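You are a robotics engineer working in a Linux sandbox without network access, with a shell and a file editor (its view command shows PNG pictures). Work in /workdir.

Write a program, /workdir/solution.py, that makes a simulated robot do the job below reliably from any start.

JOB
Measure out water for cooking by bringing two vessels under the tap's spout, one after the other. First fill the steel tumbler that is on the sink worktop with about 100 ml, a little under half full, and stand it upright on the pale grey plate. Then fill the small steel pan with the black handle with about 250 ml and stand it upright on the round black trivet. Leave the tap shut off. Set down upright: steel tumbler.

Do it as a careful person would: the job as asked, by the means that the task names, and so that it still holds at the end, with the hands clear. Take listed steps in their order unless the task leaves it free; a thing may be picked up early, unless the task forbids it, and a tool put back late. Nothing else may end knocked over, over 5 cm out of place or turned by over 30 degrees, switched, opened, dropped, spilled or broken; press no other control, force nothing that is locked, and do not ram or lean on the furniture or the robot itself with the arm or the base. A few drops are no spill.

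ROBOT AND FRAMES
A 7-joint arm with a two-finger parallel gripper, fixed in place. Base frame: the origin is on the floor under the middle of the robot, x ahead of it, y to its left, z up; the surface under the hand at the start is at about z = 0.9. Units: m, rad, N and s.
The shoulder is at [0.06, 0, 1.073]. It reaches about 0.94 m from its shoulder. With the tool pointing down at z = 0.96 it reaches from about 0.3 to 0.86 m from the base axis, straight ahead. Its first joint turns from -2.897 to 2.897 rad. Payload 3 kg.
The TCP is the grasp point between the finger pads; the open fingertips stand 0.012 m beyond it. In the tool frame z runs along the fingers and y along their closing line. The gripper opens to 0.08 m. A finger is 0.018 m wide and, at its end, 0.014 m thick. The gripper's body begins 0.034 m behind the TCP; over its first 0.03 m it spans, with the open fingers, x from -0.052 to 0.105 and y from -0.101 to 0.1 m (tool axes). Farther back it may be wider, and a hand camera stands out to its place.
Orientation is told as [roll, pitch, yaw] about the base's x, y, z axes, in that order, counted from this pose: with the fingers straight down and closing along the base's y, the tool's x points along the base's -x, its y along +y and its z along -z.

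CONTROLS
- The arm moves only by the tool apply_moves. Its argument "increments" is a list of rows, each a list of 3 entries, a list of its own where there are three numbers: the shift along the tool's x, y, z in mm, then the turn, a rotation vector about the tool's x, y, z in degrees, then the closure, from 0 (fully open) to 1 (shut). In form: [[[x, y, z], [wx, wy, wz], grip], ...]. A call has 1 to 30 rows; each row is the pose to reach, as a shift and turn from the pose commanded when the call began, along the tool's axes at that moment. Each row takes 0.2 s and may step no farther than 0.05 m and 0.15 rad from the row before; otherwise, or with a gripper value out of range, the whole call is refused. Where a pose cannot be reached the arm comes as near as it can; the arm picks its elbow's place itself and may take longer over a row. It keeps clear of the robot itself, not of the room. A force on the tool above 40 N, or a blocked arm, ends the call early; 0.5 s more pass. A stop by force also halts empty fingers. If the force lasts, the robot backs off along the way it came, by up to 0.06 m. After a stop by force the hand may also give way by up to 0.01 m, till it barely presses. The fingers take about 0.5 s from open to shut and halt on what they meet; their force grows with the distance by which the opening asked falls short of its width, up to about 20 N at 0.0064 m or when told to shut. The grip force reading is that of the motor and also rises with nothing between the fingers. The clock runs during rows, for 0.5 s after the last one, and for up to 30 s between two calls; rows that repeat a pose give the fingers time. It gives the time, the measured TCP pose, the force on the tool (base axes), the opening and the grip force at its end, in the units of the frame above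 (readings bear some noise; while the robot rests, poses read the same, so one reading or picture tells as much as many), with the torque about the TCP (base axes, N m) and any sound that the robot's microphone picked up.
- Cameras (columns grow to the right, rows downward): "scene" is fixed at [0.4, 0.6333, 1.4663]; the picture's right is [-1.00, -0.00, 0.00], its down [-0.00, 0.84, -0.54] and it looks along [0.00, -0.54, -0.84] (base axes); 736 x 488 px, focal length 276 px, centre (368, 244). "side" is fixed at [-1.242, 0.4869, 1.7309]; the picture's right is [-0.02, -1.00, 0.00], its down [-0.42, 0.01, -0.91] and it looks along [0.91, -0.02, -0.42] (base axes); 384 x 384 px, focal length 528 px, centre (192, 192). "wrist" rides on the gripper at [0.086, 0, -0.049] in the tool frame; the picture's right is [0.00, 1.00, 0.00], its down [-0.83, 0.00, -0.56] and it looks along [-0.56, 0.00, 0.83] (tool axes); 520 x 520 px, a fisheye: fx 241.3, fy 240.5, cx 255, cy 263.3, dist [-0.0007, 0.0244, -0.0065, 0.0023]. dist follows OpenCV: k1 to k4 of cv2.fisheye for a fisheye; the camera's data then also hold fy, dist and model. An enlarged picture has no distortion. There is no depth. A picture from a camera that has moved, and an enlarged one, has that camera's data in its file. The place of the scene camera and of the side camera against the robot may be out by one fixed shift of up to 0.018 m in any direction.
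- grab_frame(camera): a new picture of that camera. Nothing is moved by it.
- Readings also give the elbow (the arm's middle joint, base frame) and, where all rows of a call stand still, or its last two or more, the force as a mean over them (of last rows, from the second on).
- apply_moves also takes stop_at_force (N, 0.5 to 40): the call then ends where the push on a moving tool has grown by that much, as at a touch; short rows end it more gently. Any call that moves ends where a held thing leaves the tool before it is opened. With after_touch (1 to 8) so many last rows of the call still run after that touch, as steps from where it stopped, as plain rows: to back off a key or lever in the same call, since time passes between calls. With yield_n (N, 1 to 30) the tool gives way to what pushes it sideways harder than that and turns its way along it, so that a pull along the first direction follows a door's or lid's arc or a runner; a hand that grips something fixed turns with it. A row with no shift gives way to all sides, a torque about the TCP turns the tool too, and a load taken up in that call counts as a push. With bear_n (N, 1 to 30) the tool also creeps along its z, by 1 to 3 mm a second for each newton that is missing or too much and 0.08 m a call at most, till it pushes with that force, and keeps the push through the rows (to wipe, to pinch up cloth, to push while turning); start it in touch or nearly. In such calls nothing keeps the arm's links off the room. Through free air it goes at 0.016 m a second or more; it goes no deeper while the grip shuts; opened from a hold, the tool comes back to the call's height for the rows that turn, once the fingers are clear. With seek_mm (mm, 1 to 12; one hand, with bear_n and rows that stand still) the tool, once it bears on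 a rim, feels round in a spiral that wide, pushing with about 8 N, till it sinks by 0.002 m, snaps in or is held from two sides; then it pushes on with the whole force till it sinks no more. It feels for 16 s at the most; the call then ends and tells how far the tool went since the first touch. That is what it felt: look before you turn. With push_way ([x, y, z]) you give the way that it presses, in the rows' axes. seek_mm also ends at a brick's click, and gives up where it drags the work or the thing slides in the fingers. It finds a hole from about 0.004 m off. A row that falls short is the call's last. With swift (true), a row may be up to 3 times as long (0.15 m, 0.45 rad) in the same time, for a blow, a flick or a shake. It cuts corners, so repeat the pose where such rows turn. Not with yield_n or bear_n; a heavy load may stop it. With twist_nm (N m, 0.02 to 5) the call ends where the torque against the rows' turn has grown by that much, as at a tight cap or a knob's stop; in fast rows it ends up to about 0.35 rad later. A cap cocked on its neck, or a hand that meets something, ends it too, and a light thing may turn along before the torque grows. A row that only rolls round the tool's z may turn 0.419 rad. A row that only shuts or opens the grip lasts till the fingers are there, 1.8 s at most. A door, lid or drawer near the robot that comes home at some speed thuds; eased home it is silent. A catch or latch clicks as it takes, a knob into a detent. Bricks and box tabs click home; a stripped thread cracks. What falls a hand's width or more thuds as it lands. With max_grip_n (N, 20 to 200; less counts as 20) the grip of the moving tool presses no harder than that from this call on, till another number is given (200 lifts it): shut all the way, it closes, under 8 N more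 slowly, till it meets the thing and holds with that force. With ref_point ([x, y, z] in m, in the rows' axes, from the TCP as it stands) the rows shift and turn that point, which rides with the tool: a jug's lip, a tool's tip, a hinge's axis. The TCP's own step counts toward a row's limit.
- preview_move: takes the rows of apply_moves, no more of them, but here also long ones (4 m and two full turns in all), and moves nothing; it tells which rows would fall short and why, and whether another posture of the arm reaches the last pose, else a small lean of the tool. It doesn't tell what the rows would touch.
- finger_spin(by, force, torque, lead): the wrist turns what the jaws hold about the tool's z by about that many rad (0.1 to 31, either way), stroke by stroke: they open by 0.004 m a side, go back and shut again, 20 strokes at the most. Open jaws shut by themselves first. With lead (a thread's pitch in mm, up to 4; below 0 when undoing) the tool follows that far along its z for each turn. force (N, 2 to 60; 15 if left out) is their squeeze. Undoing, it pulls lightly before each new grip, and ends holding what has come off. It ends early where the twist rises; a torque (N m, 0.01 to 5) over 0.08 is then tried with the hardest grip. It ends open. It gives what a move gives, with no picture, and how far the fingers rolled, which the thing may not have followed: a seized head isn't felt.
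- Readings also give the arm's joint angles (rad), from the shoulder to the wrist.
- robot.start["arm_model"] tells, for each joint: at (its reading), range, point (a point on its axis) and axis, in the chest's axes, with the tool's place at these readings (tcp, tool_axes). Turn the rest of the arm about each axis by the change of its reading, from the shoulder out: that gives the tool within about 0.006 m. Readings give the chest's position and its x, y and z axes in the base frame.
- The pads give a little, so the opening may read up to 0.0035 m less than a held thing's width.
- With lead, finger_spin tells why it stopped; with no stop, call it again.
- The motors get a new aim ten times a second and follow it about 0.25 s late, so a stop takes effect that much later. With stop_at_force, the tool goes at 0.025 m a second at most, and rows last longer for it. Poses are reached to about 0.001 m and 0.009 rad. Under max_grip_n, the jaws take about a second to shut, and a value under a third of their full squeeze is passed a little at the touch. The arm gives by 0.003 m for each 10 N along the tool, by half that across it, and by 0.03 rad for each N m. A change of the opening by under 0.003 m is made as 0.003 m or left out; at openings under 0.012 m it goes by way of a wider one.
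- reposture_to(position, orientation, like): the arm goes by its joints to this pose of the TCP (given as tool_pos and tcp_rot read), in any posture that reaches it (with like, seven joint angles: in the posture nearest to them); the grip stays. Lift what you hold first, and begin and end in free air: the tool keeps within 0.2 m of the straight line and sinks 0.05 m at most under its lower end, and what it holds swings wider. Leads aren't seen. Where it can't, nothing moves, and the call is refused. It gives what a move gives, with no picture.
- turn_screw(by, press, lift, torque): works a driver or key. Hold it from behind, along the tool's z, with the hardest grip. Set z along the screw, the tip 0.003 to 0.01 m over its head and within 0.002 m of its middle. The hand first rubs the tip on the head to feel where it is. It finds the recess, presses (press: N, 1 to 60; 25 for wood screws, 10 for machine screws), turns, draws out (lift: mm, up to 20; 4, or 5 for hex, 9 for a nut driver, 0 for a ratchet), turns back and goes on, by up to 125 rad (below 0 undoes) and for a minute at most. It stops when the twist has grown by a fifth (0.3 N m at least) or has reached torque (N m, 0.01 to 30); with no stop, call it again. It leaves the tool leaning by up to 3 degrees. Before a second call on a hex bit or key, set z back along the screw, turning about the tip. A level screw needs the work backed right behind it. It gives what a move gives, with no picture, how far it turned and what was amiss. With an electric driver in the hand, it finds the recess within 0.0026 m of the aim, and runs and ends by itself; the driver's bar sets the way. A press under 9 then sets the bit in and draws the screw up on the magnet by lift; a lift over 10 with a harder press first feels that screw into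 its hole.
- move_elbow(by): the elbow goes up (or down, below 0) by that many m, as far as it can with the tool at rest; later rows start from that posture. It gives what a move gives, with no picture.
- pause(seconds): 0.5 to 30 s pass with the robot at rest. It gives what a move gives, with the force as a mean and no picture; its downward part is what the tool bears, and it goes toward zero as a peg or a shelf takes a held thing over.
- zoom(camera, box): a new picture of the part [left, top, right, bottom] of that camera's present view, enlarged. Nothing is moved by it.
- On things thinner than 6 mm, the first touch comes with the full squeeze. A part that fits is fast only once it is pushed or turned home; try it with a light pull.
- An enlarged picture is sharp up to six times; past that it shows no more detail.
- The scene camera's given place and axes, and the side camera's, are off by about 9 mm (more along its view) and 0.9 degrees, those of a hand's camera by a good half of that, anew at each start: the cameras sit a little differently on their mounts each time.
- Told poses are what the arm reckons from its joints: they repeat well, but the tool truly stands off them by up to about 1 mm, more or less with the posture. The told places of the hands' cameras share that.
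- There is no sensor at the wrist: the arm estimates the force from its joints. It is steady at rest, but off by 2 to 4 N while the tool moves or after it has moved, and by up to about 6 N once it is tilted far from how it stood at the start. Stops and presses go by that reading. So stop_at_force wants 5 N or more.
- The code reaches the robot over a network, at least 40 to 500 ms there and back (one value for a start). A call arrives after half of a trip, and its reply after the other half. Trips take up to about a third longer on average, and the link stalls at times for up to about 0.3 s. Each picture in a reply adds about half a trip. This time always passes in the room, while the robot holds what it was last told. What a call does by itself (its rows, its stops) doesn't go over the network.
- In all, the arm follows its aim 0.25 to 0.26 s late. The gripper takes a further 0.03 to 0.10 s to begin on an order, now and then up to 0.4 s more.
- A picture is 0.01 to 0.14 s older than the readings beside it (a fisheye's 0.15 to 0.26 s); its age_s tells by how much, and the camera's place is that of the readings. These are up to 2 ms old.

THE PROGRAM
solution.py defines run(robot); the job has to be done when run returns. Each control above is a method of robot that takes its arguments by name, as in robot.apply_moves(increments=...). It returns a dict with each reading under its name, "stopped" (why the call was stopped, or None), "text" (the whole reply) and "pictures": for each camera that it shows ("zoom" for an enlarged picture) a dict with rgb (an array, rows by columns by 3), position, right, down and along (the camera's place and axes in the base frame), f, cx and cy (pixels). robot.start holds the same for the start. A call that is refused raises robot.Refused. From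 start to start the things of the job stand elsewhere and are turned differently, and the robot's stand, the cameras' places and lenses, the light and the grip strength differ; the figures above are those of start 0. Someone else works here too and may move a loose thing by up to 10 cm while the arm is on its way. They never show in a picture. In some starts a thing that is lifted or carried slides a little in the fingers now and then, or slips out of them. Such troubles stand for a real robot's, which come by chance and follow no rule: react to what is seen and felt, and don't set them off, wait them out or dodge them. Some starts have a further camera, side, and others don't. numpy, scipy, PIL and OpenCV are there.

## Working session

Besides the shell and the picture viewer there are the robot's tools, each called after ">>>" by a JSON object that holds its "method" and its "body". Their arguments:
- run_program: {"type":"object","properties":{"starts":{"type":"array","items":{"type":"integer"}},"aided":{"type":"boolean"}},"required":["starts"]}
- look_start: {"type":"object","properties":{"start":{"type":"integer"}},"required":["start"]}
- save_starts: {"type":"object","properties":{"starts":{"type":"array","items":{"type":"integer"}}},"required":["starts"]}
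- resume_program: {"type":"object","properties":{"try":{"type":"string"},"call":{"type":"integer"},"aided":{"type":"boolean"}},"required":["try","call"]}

Start 0 reads:
time_s: 0.0
tool_pos: [0.1661, 0.5233, 1.1955]
tcp_rot: [0.0, 0.0, 0.0]
wrist_force: [0.0, 0.0, 0.0]
ft_torque: [0.0, 0.0, 0.0]
grip_width: 0.08
finger_force: 0.1
joint angles: [1.346, -0.093, 0.024, 1.857, 0.002, 1.377, 1.368]
elbow: [0.0699, 0.052, 1.3949]
chest position: [-0.0001, -0.0001, 1.0731]
chest axes: [[1.0, 0.0, 0.0], [0.0, 1.0, 0.0], [0.0, 0.0, 1.0]]
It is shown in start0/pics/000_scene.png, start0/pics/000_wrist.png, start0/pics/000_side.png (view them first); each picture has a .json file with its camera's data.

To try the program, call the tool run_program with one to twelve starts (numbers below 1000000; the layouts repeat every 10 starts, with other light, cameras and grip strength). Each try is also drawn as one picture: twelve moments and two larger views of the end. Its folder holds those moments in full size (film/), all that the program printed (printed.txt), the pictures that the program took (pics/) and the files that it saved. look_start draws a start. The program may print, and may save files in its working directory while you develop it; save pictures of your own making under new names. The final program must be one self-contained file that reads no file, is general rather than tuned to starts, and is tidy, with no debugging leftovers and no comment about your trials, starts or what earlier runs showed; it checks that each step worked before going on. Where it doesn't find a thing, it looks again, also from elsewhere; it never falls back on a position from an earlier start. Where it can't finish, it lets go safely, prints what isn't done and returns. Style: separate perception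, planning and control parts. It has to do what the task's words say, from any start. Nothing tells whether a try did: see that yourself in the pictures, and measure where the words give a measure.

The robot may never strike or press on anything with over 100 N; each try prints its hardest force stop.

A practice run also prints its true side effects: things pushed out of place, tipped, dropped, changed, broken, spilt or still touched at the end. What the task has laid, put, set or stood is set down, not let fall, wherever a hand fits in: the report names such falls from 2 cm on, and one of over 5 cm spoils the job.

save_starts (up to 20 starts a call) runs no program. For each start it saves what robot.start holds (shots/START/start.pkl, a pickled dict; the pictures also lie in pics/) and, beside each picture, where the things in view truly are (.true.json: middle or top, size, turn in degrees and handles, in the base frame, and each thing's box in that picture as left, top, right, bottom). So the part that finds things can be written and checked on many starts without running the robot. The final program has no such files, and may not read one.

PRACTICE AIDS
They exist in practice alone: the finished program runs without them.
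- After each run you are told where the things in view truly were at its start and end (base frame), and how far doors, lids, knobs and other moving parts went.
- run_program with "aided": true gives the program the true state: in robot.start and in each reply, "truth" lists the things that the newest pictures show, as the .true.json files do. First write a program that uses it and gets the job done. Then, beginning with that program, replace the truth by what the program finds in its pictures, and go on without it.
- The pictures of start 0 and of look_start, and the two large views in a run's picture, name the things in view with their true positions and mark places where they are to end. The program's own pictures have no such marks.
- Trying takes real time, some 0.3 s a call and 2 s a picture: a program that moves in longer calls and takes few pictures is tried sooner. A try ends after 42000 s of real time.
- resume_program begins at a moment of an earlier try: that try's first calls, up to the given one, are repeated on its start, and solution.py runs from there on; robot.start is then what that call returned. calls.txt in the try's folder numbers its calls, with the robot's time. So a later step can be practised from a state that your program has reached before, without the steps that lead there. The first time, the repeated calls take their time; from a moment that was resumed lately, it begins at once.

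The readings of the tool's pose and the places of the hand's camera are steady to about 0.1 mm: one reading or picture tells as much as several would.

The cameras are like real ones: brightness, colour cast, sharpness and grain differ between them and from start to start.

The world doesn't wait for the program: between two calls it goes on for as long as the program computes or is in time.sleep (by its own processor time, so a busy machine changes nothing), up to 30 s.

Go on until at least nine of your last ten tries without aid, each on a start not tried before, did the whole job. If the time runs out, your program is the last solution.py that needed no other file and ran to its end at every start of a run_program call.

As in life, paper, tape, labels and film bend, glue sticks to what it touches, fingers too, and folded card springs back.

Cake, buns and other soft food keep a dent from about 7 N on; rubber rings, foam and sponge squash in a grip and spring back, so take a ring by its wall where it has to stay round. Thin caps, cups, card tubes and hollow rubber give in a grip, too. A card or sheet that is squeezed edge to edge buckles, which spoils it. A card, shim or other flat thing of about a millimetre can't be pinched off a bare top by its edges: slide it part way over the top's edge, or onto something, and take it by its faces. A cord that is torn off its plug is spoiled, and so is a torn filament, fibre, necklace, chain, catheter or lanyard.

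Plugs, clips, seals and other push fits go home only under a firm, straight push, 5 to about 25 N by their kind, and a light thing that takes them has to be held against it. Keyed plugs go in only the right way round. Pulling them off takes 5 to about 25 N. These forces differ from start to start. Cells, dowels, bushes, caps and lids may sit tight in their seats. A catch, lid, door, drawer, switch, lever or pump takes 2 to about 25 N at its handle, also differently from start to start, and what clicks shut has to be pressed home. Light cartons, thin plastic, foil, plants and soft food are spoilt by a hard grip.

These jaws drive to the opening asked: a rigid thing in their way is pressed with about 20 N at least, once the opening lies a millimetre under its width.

```bash
cd /workdir; ls -laR . | head -50; for f in start0/pics/*.json; do echo $f; cat $f; echo; done; nproc; free -g; python3 -V; pip list 2>/dev/null
```

```text
.:
total 16
drwxr-xr-x  4 agent agent 4096 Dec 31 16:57 .
drwxr-xr-x 22 root  root  4096 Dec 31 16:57 ..
drwxr-xr-x  2 agent agent 4096 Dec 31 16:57 pics
drwxr-xr-x  3 agent agent 4096 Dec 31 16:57 start0

./pics:
total 8
drwxr-xr-x 2 agent agent 4096 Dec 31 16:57 .
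drwxr-xr-x 4 agent agent 4096 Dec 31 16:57 ..

./start0:
total 12
drwxr-xr-x 3 agent agent 4096 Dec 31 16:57 .
drwxr-xr-x 4 agent agent 4096 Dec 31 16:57 ..
drwxr-xr-x 2 agent agent 4096 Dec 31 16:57 pics

./start0/pics:
total 1172
drwxr-xr-x 2 agent agent   4096 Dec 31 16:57 .
drwxr-xr-x 3 agent agent   4096 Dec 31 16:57 ..
-rw-r--r-- 1 agent agent    192 Jan  1  1970 000_scene.json
-rw-r--r-- 1 agent agent 538780 Jan  1  1970 000_scene.png
-rw-r--r-- 1 agent agent    199 Jan  1  1970 000_side.json
-rw-r--r-- 1 agent agent 257551 Jan  1  1970 000_side.png
-rw-r--r-- 1 agent agent    271 Jan  1  1970 000_wrist.json
-rw-r--r-- 1 agent agent 379443 Jan  1  1970 000_wrist.png
start0/pics/000_scene.json
{"position": [0.4, 0.6333, 1.4663], "right": [-1.0, -0.003, 0.0], "down": [-0.0025, 0.8407, -0.5414], "along": [0.0016, -0.5414, -0.8407], "f": 276.2, "cx": 368.0, "cy": 244.0, "age_s": 0.119}
start0/pics/000_side.json
{"position": [-1.242, 0.4869, 1.7309], "right": [-0.0197, -0.9998, 0.0], "down": [-0.4194, 0.0083, -0.9077], "along": [0.9076, -0.0179, -0.4195], "f": 527.5, "cx": 192.0, "cy": 192.0, "age_s": 0.057}
start0/pics/000_wrist.json
{"position": [0.0798, 0.5235, 1.2435], "right": [-0.0008, 1.0, -0.0002], "down": [0.826, 0.0007, 0.5637], "along": [0.5637, 0.0002, -0.826], "f": 241.3, "cx": 255.0, "cy": 263.3, "fy": 240.5, "dist": [-0.0007, 0.0244, -0.0065, 0.0023], "model": "fisheye", "age_s": 0.182}
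2
               total        used        free      shared  buff/cache   available
Mem:               3           0           3           0           0           3
Swap:              0           0           0
Python 3.13.15
```

View /workdir/start0/pics/000_scene.png

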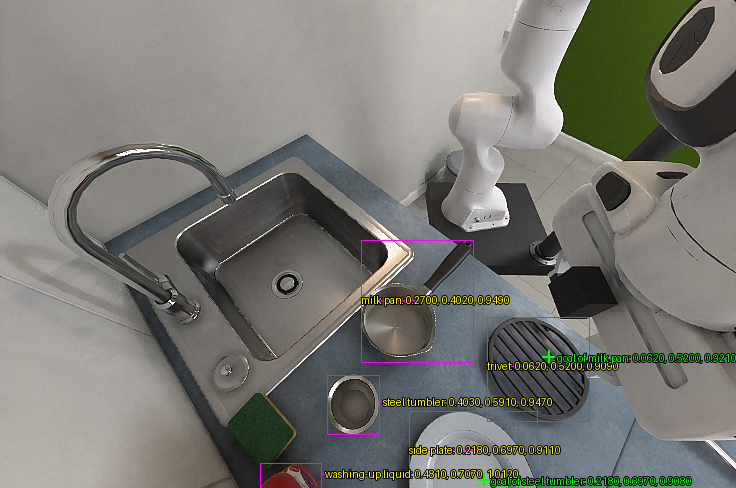

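View /workdir/start0/pics/000_wrist.png

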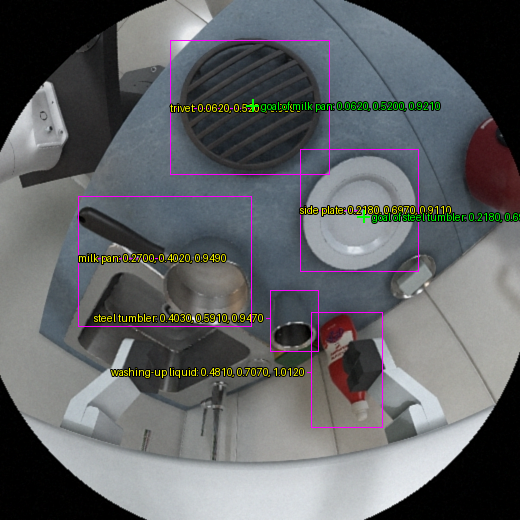

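View /workdir/start0/pics/000_side.png

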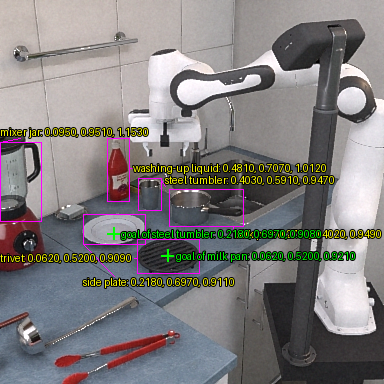

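>>> {"method": "save_starts", "body": {"starts": [0,1,2,3,4,5,6,7,8,9,10,11,12,13,14,15,16,17,18,19]}}

```text
shots/0: start.pkl, pics/000_scene.true.json, pics/000_wrist.true.json, pics/000_side.true.json
shots/1: start.pkl, pics/000_scene.true.json, pics/000_wrist.true.json, pics/000_side.true.json
shots/2: start.pkl, pics/000_scene.true.json, pics/000_wrist.true.json, pics/000_side.true.json
shots/3: start.pkl, pics/000_scene.true.json, pics/000_wrist.true.json, pics/000_side.true.json
shots/4: start.pkl, pics/000_scene.true.json, pics/000_wrist.true.json, pics/000_side.true.json
shots/5: start.pkl, pics/000_scene.true.json, pics/000_wrist.true.json, pics/000_side.true.json
shots/6: start.pkl, pics/000_scene.true.json, pics/000_wrist.true.json, pics/000_side.true.json
shots/7: start.pkl, pics/000_scene.true.json, pics/000_wrist.true.json, pics/000_side.true.json
shots/8: start.pkl, pics/000_scene.true.json, pics/000_wrist.true.json, pics/000_side.true.json
shots/9: start.pkl, pics/000_scene.true.json, pics/000_wrist.true.json, pics/000_side.true.json
shots/10: start.pkl, pics/000_scene.true.json, pics/000_wrist.true.json, pics/000_side.true.json
shots/11: start.pkl, pics/000_scene.true.json, pics/000_wrist.true.json, pics/000_side.true.json
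shots/12: start.pkl, pics/000_scene.true.json, pics/000_wrist.true.json, pics/000_side.true.json
shots/13: start.pkl, pics/000_scene.true.json, pics/000_wrist.true.json, pics/000_side.true.json
shots/14: start.pkl, pics/000_scene.true.json, pics/000_wrist.true.json, pics/000_side.true.json
shots/15: start.pkl, pics/000_scene.true.json, pics/000_wrist.true.json, pics/000_side.true.json
shots/16: start.pkl, pics/000_scene.true.json, pics/000_wrist.true.json, pics/000_side.true.json
shots/17: start.pkl, pics/000_scene.true.json, pics/000_wrist.true.json, pics/000_side.true.json
shots/18: start.pkl, pics/000_scene.true.json, pics/000_wrist.true.json, pics/000_side.true.json
shots/19: start.pkl, pics/000_scene.true.json, pics/000_wrist.true.json, pics/000_side.true.json
```

```bash
cd /workdir; python3 -c "
import numpy, scipy, cv2, PIL; print(numpy.__version__, scipy.__version__, cv2.__version__, PIL.__version__)"; python3 -c "import matplotlib; print(matplotlib.__version__)"; python3 -c "import sklearn"; python3 -c "import torch"; which gcc g++ cc
```

```text
2.3.5 1.16.1 4.12.0 12.3.0Traceback (most recent call last):
  File "<string>", line 1, in <module>
    import matplotlib; print(matplotlib.__version__)
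    ^^^^^^^^^^^^^^^^^
ModuleNotFoundError: No module named 'matplotlib'
Traceback (most recent call last):
  File "<string>", line 1, in <module>
    import sklearn
ModuleNotFoundError: No module named 'sklearn'
Traceback (most recent call last):
  File "<string>", line 1, in <module>
    import torch
ModuleNotFoundError: No module named 'torch'
which: no gcc in (/usr/local/sbin:/usr/local/bin:/usr/sbin:/usr/bin:/sbin:/bin)
which: no g++ in (/usr/local/sbin:/usr/local/bin:/usr/sbin:/usr/bin:/sbin:/bin)
which: no cc in (/usr/local/sbin:/usr/local/bin:/usr/sbin:/usr/bin:/sbin:/bin)
```

```bash
cd /workdir; ls shots/0 shots/0/pics; cat shots/0/pics/*.true.json; python3 -c "
import pickle
d=pickle.load(open('shots/0/start.pkl','rb'))
for k,v in d.items():
    if k=='pictures':
        for c,p in v.items(): print(c,{a:(b if a!='rgb' else b.shape) for a,b in p.items()})
    else: print(k,':',v)
"
```

```text
shots/0:
pics
start.pkl

shots/0/pics:
000_scene.json
000_scene.png
000_scene.true.json
000_side.json
000_side.png
000_side.true.json
000_wrist.json
000_wrist.png
000_wrist.true.json
{"time_s": 0.0, "things": [{"name": "steel tumbler", "centre": [0.403, 0.591, 0.947], "size": [0.078, 0.076, 0.094], "yaw": -50.0, "tilt": 0, "foot_top_z": [0.9, 0.994], "box": [327, 375, 379, 434]}, {"name": "side plate", "centre": [0.218, 0.697, 0.911], "size": [0.196, 0.196, 0.022], "yaw": 38.0, "tilt": 0, "foot_top_z": [0.9, 0.922], "box": [409, 411, 537, 488]}, {"name": "milk pan", "centre": [0.27, 0.402, 0.949], "size": [0.288, 0.145, 0.098], "yaw": -135.0, "tilt": 0, "foot_top_z": [0.9, 0.998], "handles": [[0.212, 0.339, 0.976]], "box": [361, 240, 473, 362]}, {"name": "trivet", "centre": [0.062, 0.52, 0.909], "size": [0.18, 0.18, 0.018], "yaw": -58.0, "tilt": 0, "foot_top_z": [0.9, 0.918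], "box": [487, 317, 589, 421]}, {"name": "washing-up liquid", "centre": [0.481, 0.707, 1.012], "size": [0.078, 0.05, 0.225], "yaw": -45.0, "tilt": 0, "foot_top_z": [0.9, 1.125], "box": [260, 463, 321, 488]}, {"name": "mixer jar", "centre": [0.095, 0.951, 1.153], "size": [0.19, 0.136, 0.205], "yaw": -45.0, "tilt": 0, "foot_top_z": [1.05, 1.255], "handles": [[0.154, 0.892, 1.177]]}]}{"time_s": 0.0, "things": [{"name": "steel tumbler", "centre": [0.403, 0.591, 0.947], "size": [0.078, 0.076, 0.094], "yaw": -50.0, "tilt": 0, "foot_top_z": [0.9, 0.994], "box": [138, 178, 161, 210]}, {"name": "side plate", "centre": [0.218, 0.697, 0.911], "size": [0.196, 0.196, 0.022], "yaw": 38.0, "tilt": 0, "foot_top_z": [0.9, 0.922], "box": [83, 214, 145, 244]}, {"name": "milk pan", "centre": [0.27, 0.402, 0.949], "size": [0.288, 0.145, 0.098], "yaw": -135.0, "tilt": 0, "foot_top_z": [0.9, 0.998], "handles": [[0.212, 0.339, 0.976]], "box": [169, 189, 243, 226]}, {"name": "trivet", "centre": [0.062, 0.52, 0.909], "size": [0.18, 0.18, 0.018], "yaw": -58.0, "tilt": 0, "foot_top_z": [0.9, 0.918], "box": [137, 239, 199, 273]}, {"name": "washing-up liquid", "centre": [0.481, 0.707, 1.012], "size": [0.078, 0.05, 0.225], "yaw": -45.0, "tilt": 0, "foot_top_z": [0.9, 1.125], "box": [107, 138, 129, 201]}, {"name": "mixer jar", "centre": [0.095, 0.951, 1.153], "size": [0.19, 0.136, 0.205], "yaw": -45.0, "tilt": 0, "foot_top_z": [1.05, 1.255], "handles": [[0.154, 0.892, 1.177]], "box": [0, 142, 41, 221]}]}{"time_s": 0.0, "things": [{"name": "steel tumbler", "centre": [0.403, 0.591, 0.947], "size": [0.078, 0.076, 0.094], "yaw": -50.0, "tilt": 0, "foot_top_z": [0.9, 0.994], "box": [270, 290, 318, 351]}, {"name": "side plate", "centre": [0.218, 0.697, 0.911], "size": [0.196, 0.196, 0.022], "yaw": 38.0, "tilt":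 0, "foot_top_z": [0.9, 0.922], "box": [300, 149, 418, 271]}, {"name": "milk pan", "centre": [0.27, 0.402, 0.949], "size": [0.288, 0.145, 0.098], "yaw": -135.0, "tilt": 0, "foot_top_z": [0.9, 0.998], "handles": [[0.212, 0.339, 0.976]], "box": [78, 196, 251, 326]}, {"name": "trivet", "centre": [0.062, 0.52, 0.909], "size": [0.18, 0.18, 0.018], "yaw": -58.0, "tilt": 0, "foot_top_z": [0.9, 0.918], "box": [170, 40, 329, 174]}, {"name": "washing-up liquid", "centre": [0.481, 0.707, 1.012], "size": [0.078, 0.05, 0.225], "yaw": -45.0, "tilt": 0, "foot_top_z": [0.9, 1.125], "box": [311, 312, 382, 427]}, {"name": "mixer jar", "centre": [0.095, 0.951, 1.153], "size": [0.19, 0.136, 0.205], "yaw": -45.0, "tilt": 0, "foot_top_z": [1.05, 1.255], "handles": [[0.154, 0.892, 1.177]]}]}stopped : None
text : time_s: 0.0
tool_pos: [0.1661, 0.5233, 1.1955]
tcp_rot: [0.0, 0.0, 0.0]
wrist_force: [0.0, 0.0, 0.0]
ft_torque: [0.0, 0.0, 0.0]
grip_width: 0.08
finger_force: 0.1
joint angles: [1.346, -0.093, 0.024, 1.857, 0.002, 1.377, 1.368]
elbow: [0.0699, 0.052, 1.3949]
chest position: [-0.0001, -0.0001, 1.0731]
chest axes: [[1.0, 0.0, 0.0], [0.0, 1.0, 0.0], [0.0, 0.0, 1.0]]
time_s : 0.0
tool_pos : [0.1661, 0.5233, 1.1955]
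tcp_rot : [0.0, 0.0, 0.0]
wrist_force : [0.0, 0.0, 0.0]
ft_torque : [0.0, 0.0, 0.0]
grip_width : 0.08
finger_force : 0.1
joint angles : [1.346, -0.093, 0.024, 1.857, 0.002, 1.377, 1.368]
elbow : [0.0699, 0.052, 1.3949]
chest position : [-0.0001, -0.0001, 1.0731]
chest axes : [[1.0, 0.0, 0.0], [0.0, 1.0, 0.0], [0.0, 0.0, 1.0]]
scene {'position': array([0.4   , 0.6333, 1.4663]), 'right': array([-1.   , -0.003,  0.   ]), 'down': array([-0.0025,  0.8407, -0.5414]), 'along': array([ 0.0016, -0.5414, -0.8407]), 'f': 276.2, 'cx': 368.0, 'cy': 244.0, 'age_s': 0.119, 'rgb': (488, 736, 3)}
wrist {'position': array([0.0798, 0.5235, 1.2435]), 'right': array([-8.e-04,  1.e+00, -2.e-04]), 'down': array([8.260e-01, 7.000e-04, 5.637e-01]), 'along': array([ 5.637e-01,  2.000e-04, -8.260e-01]), 'f': 241.3, 'cx': 255.0, 'cy': 263.3, 'fy': 240.5, 'dist': array([-0.0007,  0.0244, -0.0065,  0.0023]), 'model': 'fisheye', 'age_s': 0.182, 'rgb': (520, 520, 3)}
side {'position': array([-1.242 ,  0.4869,  1.7309]), 'right': array([-0.0197, -0.9998,  0.    ]), 'down': array([-0.4194,  0.0083, -0.9077]), 'along': array([ 0.9076, -0.0179, -0.4195]), 'f': 527.5, 'cx': 192.0, 'cy': 192.0, 'age_s': 0.057, 'rgb': (384, 384, 3)}
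arm_model : {'at': [1.3453, -0.09198, 0.02426, 1.85616, 0.00192, 1.37724, 1.36851], 'range': [[-2.86234, 2.86234], [-1.72788, 1.72788], [-2.86234, 2.86234], [0.10472, 3.03687], [-2.86234, 2.86234], [-0.57596, 3.12414], [-3.64774, 2.07694]], 'point': [[0.06, 0.0, 0.0], [0.06, 0.0, 0.0], [0.0535, -0.0283, 0.3147], [0.0699, 0.0522, 0.3222], [0.1485, 0.437, 0.3294], [0.1485, 0.437, 0.3294], [0.1662, 0.5232, 0.2224]], 'axis': [[0.0, 0.0, 1.0], [-0.9747, 0.2237, 0.0], [-0.0205, -0.0895, 0.9958], [-0.9798, 0.2001, -0.0022], [0.1967, 0.9614, -0.1922], [-0.9797, 0.2004, -0.0004], [0.0004, 0.0, -1.0]], 'slides': [False, False, False, False, False, False, False], 'tcp': [0.1662, 0.5232, 0.1224], 'tool_axes': [[-1.0, -0.0006, -0.0004], [-0.0006, 1.0, 0.0], [0.0004, 0.0, -1.0]]}
```

```bash
cd /workdir; mkdir -p v; python3 -c "
import pickle,numpy as np,cv2
for g in range(2):
  ims=[]
  for s in range(g*5,g*5+6):
    d=pickle.load(open(f'shots/{s}/start.pkl','rb'))
    im=d['pictures']['scene']['rgb'][:,:,::-1].copy()
    cv2.putText(im,str(s),(10,30),0,1,(0,0,255),2)
    ims.append(im)
  cv2.imwrite(f'v/scene{g}.png',np.vstack([np.hstack(ims[i:i+2]) for i in (0,2,4)]))
for s in range(20):
    d=pickle.load(open(f'shots/{s}/start.pkl','rb'))
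    print(s,d['tool_pos'],d['tcp_rot'],list(d['pictures']),d['pictures']['scene']['position'],d['pictures']['scene']['along'],d['pictures']['scene']['f'], d['chest position'] if 'chest position' in d else '')
"
```

```text
0 [0.1661, 0.5233, 1.1955] [0.0, 0.0, 0.0] ['scene', 'wrist', 'side'] [0.4    0.6333 1.4663] [ 0.0016 -0.5414 -0.8407] 276.2 [-0.0001, -0.0001, 1.0731]
1 [0.4211, -0.2422, 1.227] [0.0, -0.001, 0.0] ['scene', 'wrist', 'side'] [0.0737 0.6417 1.4745] [ 0.7709 -0.2716 -0.5762] 292.9 [-0.0001, -0.0001, 1.0729]
2 [0.0712, 0.4765, 1.2642] [0.0, 0.0, 0.0] ['scene', 'wrist', 'side'] [0.2147 0.642  1.623 ] [-0.1724 -0.2575 -0.9508] 300.6 [-0.0001, 0.0, 1.073]
3 [0.4261, -0.0007, 1.2514] [0.0, -0.002, 0.0] ['scene', 'wrist', 'side'] [0.2385 0.6406 1.6294] [ 0.6011 -0.3039 -0.7392] 355.4 [-0.0, -0.0001, 1.0728]
4 [0.0264, 0.4612, 1.274] [0.009, 0.011, -0.023] ['scene', 'wrist', 'side'] [0.3851 0.6392 1.4675] [-0.4842 -0.351  -0.8015] 246.6 [0.0, -0.0, 1.0729]
5 [0.3745, 0.2634, 1.19] [0.0, 0.0, 0.002] ['scene', 'wrist', 'side'] [0.0552 0.6368 1.625 ] [ 0.1688 -0.431  -0.8864] 304.0 [-0.0, -0.0001, 1.0729]
6 [0.2808, 0.3313, 1.2277] [0.0, 0.0, 0.0] ['scene', 'wrist', 'side'] [0.2216 0.6362 1.4647] [ 0.0541 -0.4493 -0.8918] 253.8 [0.0, -0.0, 1.0729]
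7 [0.4949, -0.2218, 1.248] [0.0, 0.0, 0.0] ['scene', 'wrist', 'side'] [0.0717 0.4923 1.4717] [ 0.7039 -0.2505 -0.6646] 349.3 [-0.0001, -0.0001, 1.073]
8 [0.3697, 0.0774, 1.2165] [0.0, 0.0, 0.002] ['scene', 'wrist', 'side'] [0.2231 0.4902 1.6232] [ 0.1035 -0.3198 -0.9418] 246.6 [0.0, -0.0001, 1.073]
9 [0.4096, -0.1435, 1.2403] [-0.002, 0.002, 0.0] ['scene', 'wrist', 'side'] [0.23   0.4815 1.4696] [ 0.3221 -0.5999 -0.7323] 288.8 [0.0002, 0.0002, 1.073]
10 [0.2364, 0.4688, 1.2029] [0.0, 0.0, 0.002] ['scene', 'wrist', 'side'] [0.2267 0.6439 1.4627] [ 0.2184 -0.1988 -0.9554] 293.9 [-0.0001, -0.0001, 1.0729]
11 [0.282, 0.3922, 1.1954] [-0.002, 0.0, 0.002] ['scene', 'wrist', 'side'] [0.3926 0.6315 1.4687] [-0.2375 -0.6015 -0.7628] 301.2 [-0.0, -0.0001, 1.073]
12 [0.3037, 0.3243, 1.1781] [0.0, 0.0, 0.002] ['scene', 'wrist', 'side'] [0.3968 0.6354 1.4653] [-0.1054 -0.4724 -0.875 ] 257.5 [0.0001, -0.0001, 1.073]
13 [0.3642, 0.2442, 1.2525] [-0.002, 0.0, -0.002] ['scene', 'wrist', 'side'] [0.0664 0.4882 1.469 ] [ 0.5327 -0.3851 -0.7536] 291.5 [-0.0001, -0.0, 1.073]
14 [0.3974, 0.1021, 1.2514] [0.0, 0.0, 0.0] ['scene', 'wrist', 'side'] [0.0571 0.6366 1.4654] [ 0.2306 -0.4378 -0.869 ] 246.6 [0.0, -0.0001, 1.0732]
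15 [-0.0282, 0.4787, 1.2469] [0.0, -0.002, 0.0] ['scene', 'wrist', 'side'] [0.3955 0.6407 1.6231] [-0.1461 -0.3017 -0.9421] 353.8 [-0.0001, 0.0001, 1.073]
16 [-0.026, 0.4991, 1.2267] [0.0, 0.0, 0.002] ['scene', 'wrist', 'side'] [0.219  0.6389 1.6235] [-0.033  -0.3615 -0.9318] 345.2 [-0.0001, 0.0, 1.0729]
17 [0.4192, -0.2448, 1.2061] [-0.003, -0.002, 0.0] ['scene', 'wrist', 'side'] [0.3919 0.4822 1.4683] [-0.262  -0.5764 -0.7741] 271.3 [0.0, 0.0001, 1.073]
18 [-0.0611, 0.4059, 1.2626] [0.0, 0.002, 0.002] ['scene', 'wrist', 'side'] [0.2152 0.6425 1.6227] [-0.1557 -0.2451 -0.9569] 286.9 [-0.0001, -0.0001, 1.0733]
19 [0.4258, -0.1068, 1.2068] [0.0, 0.0, -0.004] ['scene', 'wrist', 'side'] [0.2261 0.4808 1.4689] [ 0.1973 -0.6236 -0.7564] 303.6 [0.0001, 0.0, 1.073]
```

View /workdir/v/scene0.png

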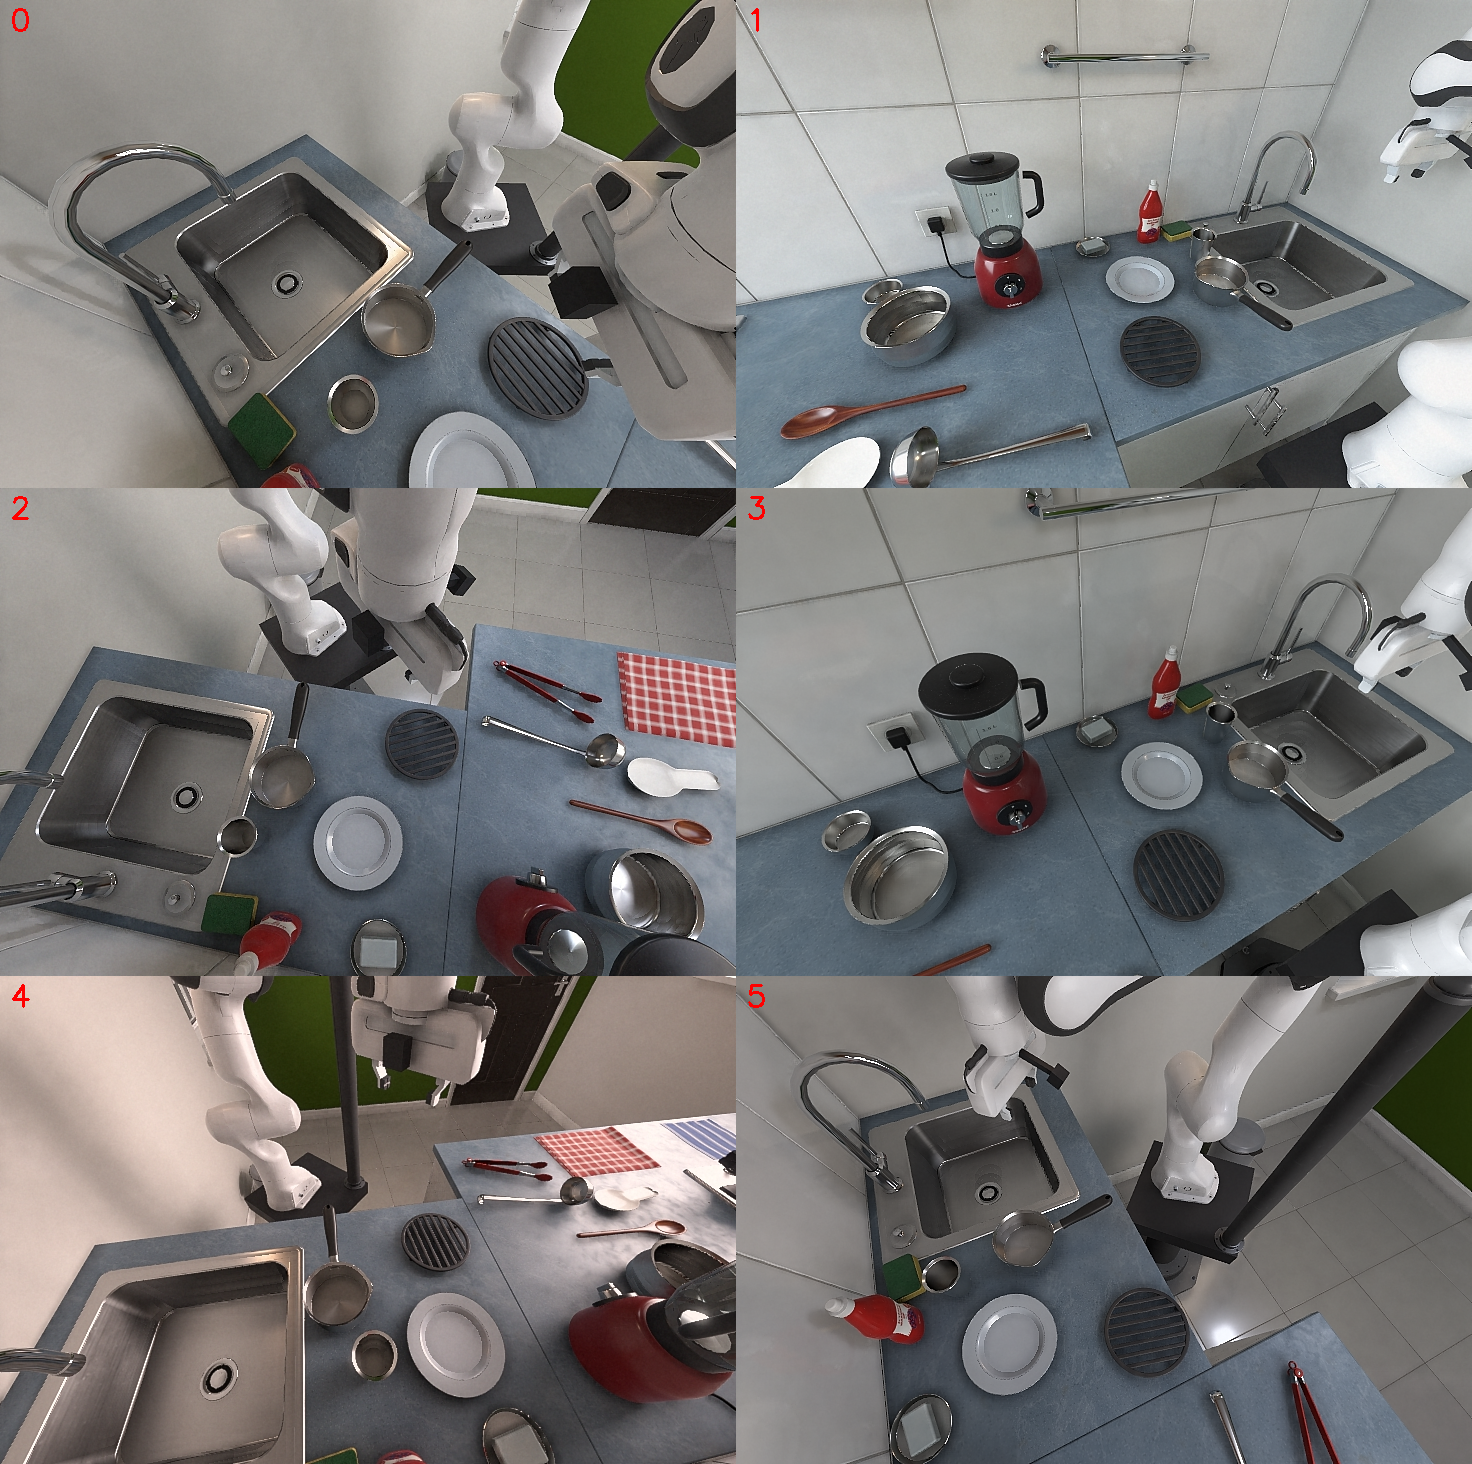

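View /workdir/v/scene1.png

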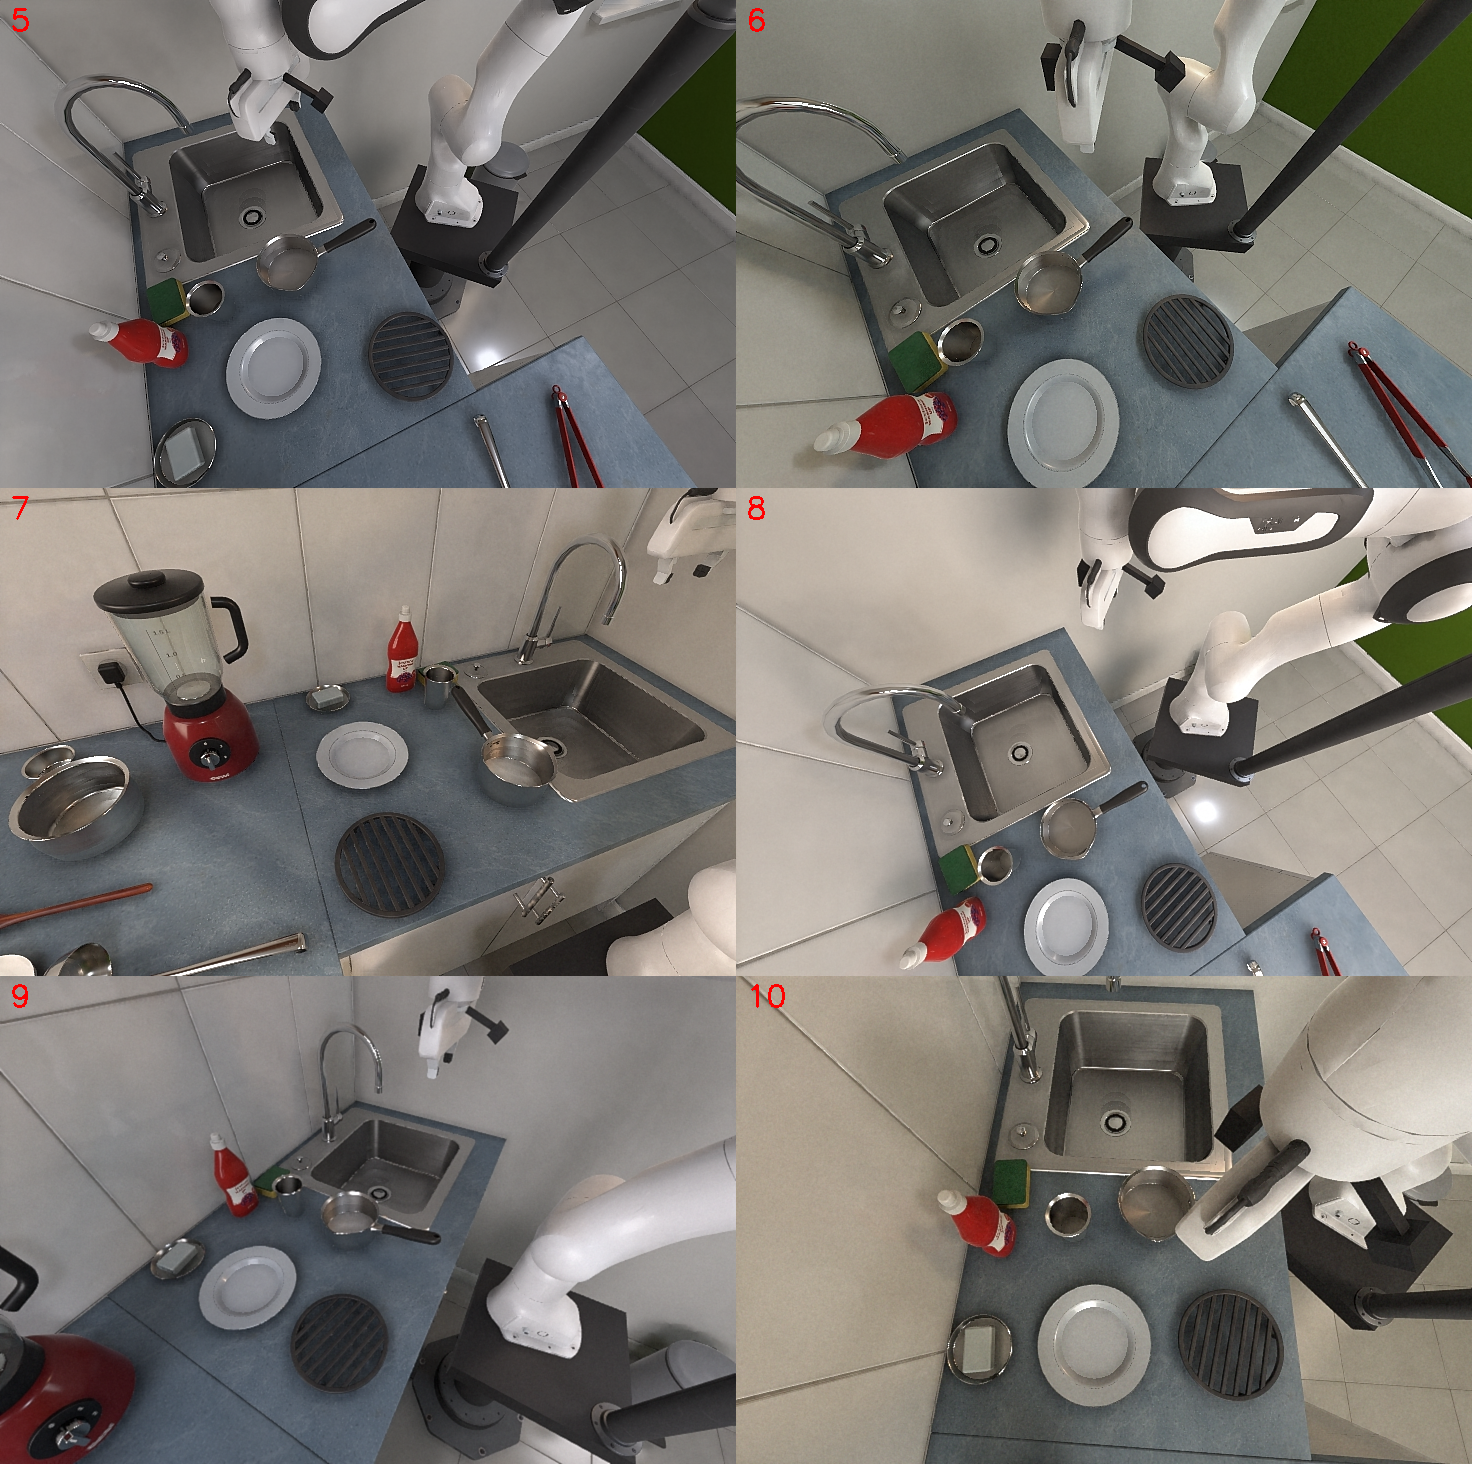

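```bash
cd /workdir; python3 -c "
import json,glob
for s in range(20):
    T={}
    for f in glob.glob(f'shots/{s}/pics/*.true.json'):
        for t in json.load(open(f))['things']: T[t['name']]=t
    print('--',s)
    for n,t in T.items(): print('   ',n,t['centre'],t['size'],t['yaw'],t.get('handles',''),t.get('foot_top_z'), {k:v for k,v in t.items() if k not in ('name','centre','size','yaw','handles','foot_top_z','box','tilt')})
"
```

```text
-- 0
    steel tumbler [0.403, 0.591, 0.947] [0.078, 0.076, 0.094] -50.0  [0.9, 0.994] {}
    side plate [0.218, 0.697, 0.911] [0.196, 0.196, 0.022] 38.0  [0.9, 0.922] {}
    milk pan [0.27, 0.402, 0.949] [0.288, 0.145, 0.098] -135.0 [[0.212, 0.339, 0.976]] [0.9, 0.998] {}
    trivet [0.062, 0.52, 0.909] [0.18, 0.18, 0.018] -58.0  [0.9, 0.918] {}
    washing-up liquid [0.481, 0.707, 1.012] [0.078, 0.05, 0.225] -45.0  [0.9, 1.125] {}
    mixer jar [0.095, 0.951, 1.153] [0.19, 0.136, 0.205] -45.0 [[0.154, 0.892, 1.177]] [1.05, 1.255] {}
-- 1
    steel tumbler [0.646, 0.099, 0.947] [0.078, 0.076, 0.094] -148.0  [0.9, 0.994] {}
    side plate [0.6, 0.33, 0.911] [0.196, 0.196, 0.022] -90.0  [0.9, 0.922] {}
    milk pan [0.425, 0.143, 0.949] [0.288, 0.145, 0.098] 180.0 [[0.34, 0.14, 0.976]] [0.9, 0.998] {}
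    trivet [0.375, 0.385, 0.909] [0.18, 0.18, 0.018] -99.0  [0.9, 0.918] {}Traceback (most recent call last):
  File "<string>", line 8, in <module>
    for n,t in T.items(): print('   ',n,t['centre'],t['size'],t['yaw'],t.get('handles',''),t.get('foot_top_z'), {k:v for k,v in t.items() if k not in ('name','centre','size','yaw','handles','foot_top_z','box','tilt')})
                                                    ~^^^^^^^^
KeyError: 'size'
```

```bash
cd /workdir; python3 -c "
import pickle,numpy as np,cv2
ims=[]
for s in range(12):
    d=pickle.load(open(f'shots/{s}/start.pkl','rb'))
    im=d['pictures']['wrist']['rgb'][:,:,::-1].copy()
    cv2.putText(im,str(s),(10,30),0,1,(0,0,255),2)
    ims.append(im)
cv2.imwrite(f'v/wrist.png',np.vstack([np.hstack(ims[i:i+4]) for i in (0,4,8)]))
"
```

```text
(no output)
```

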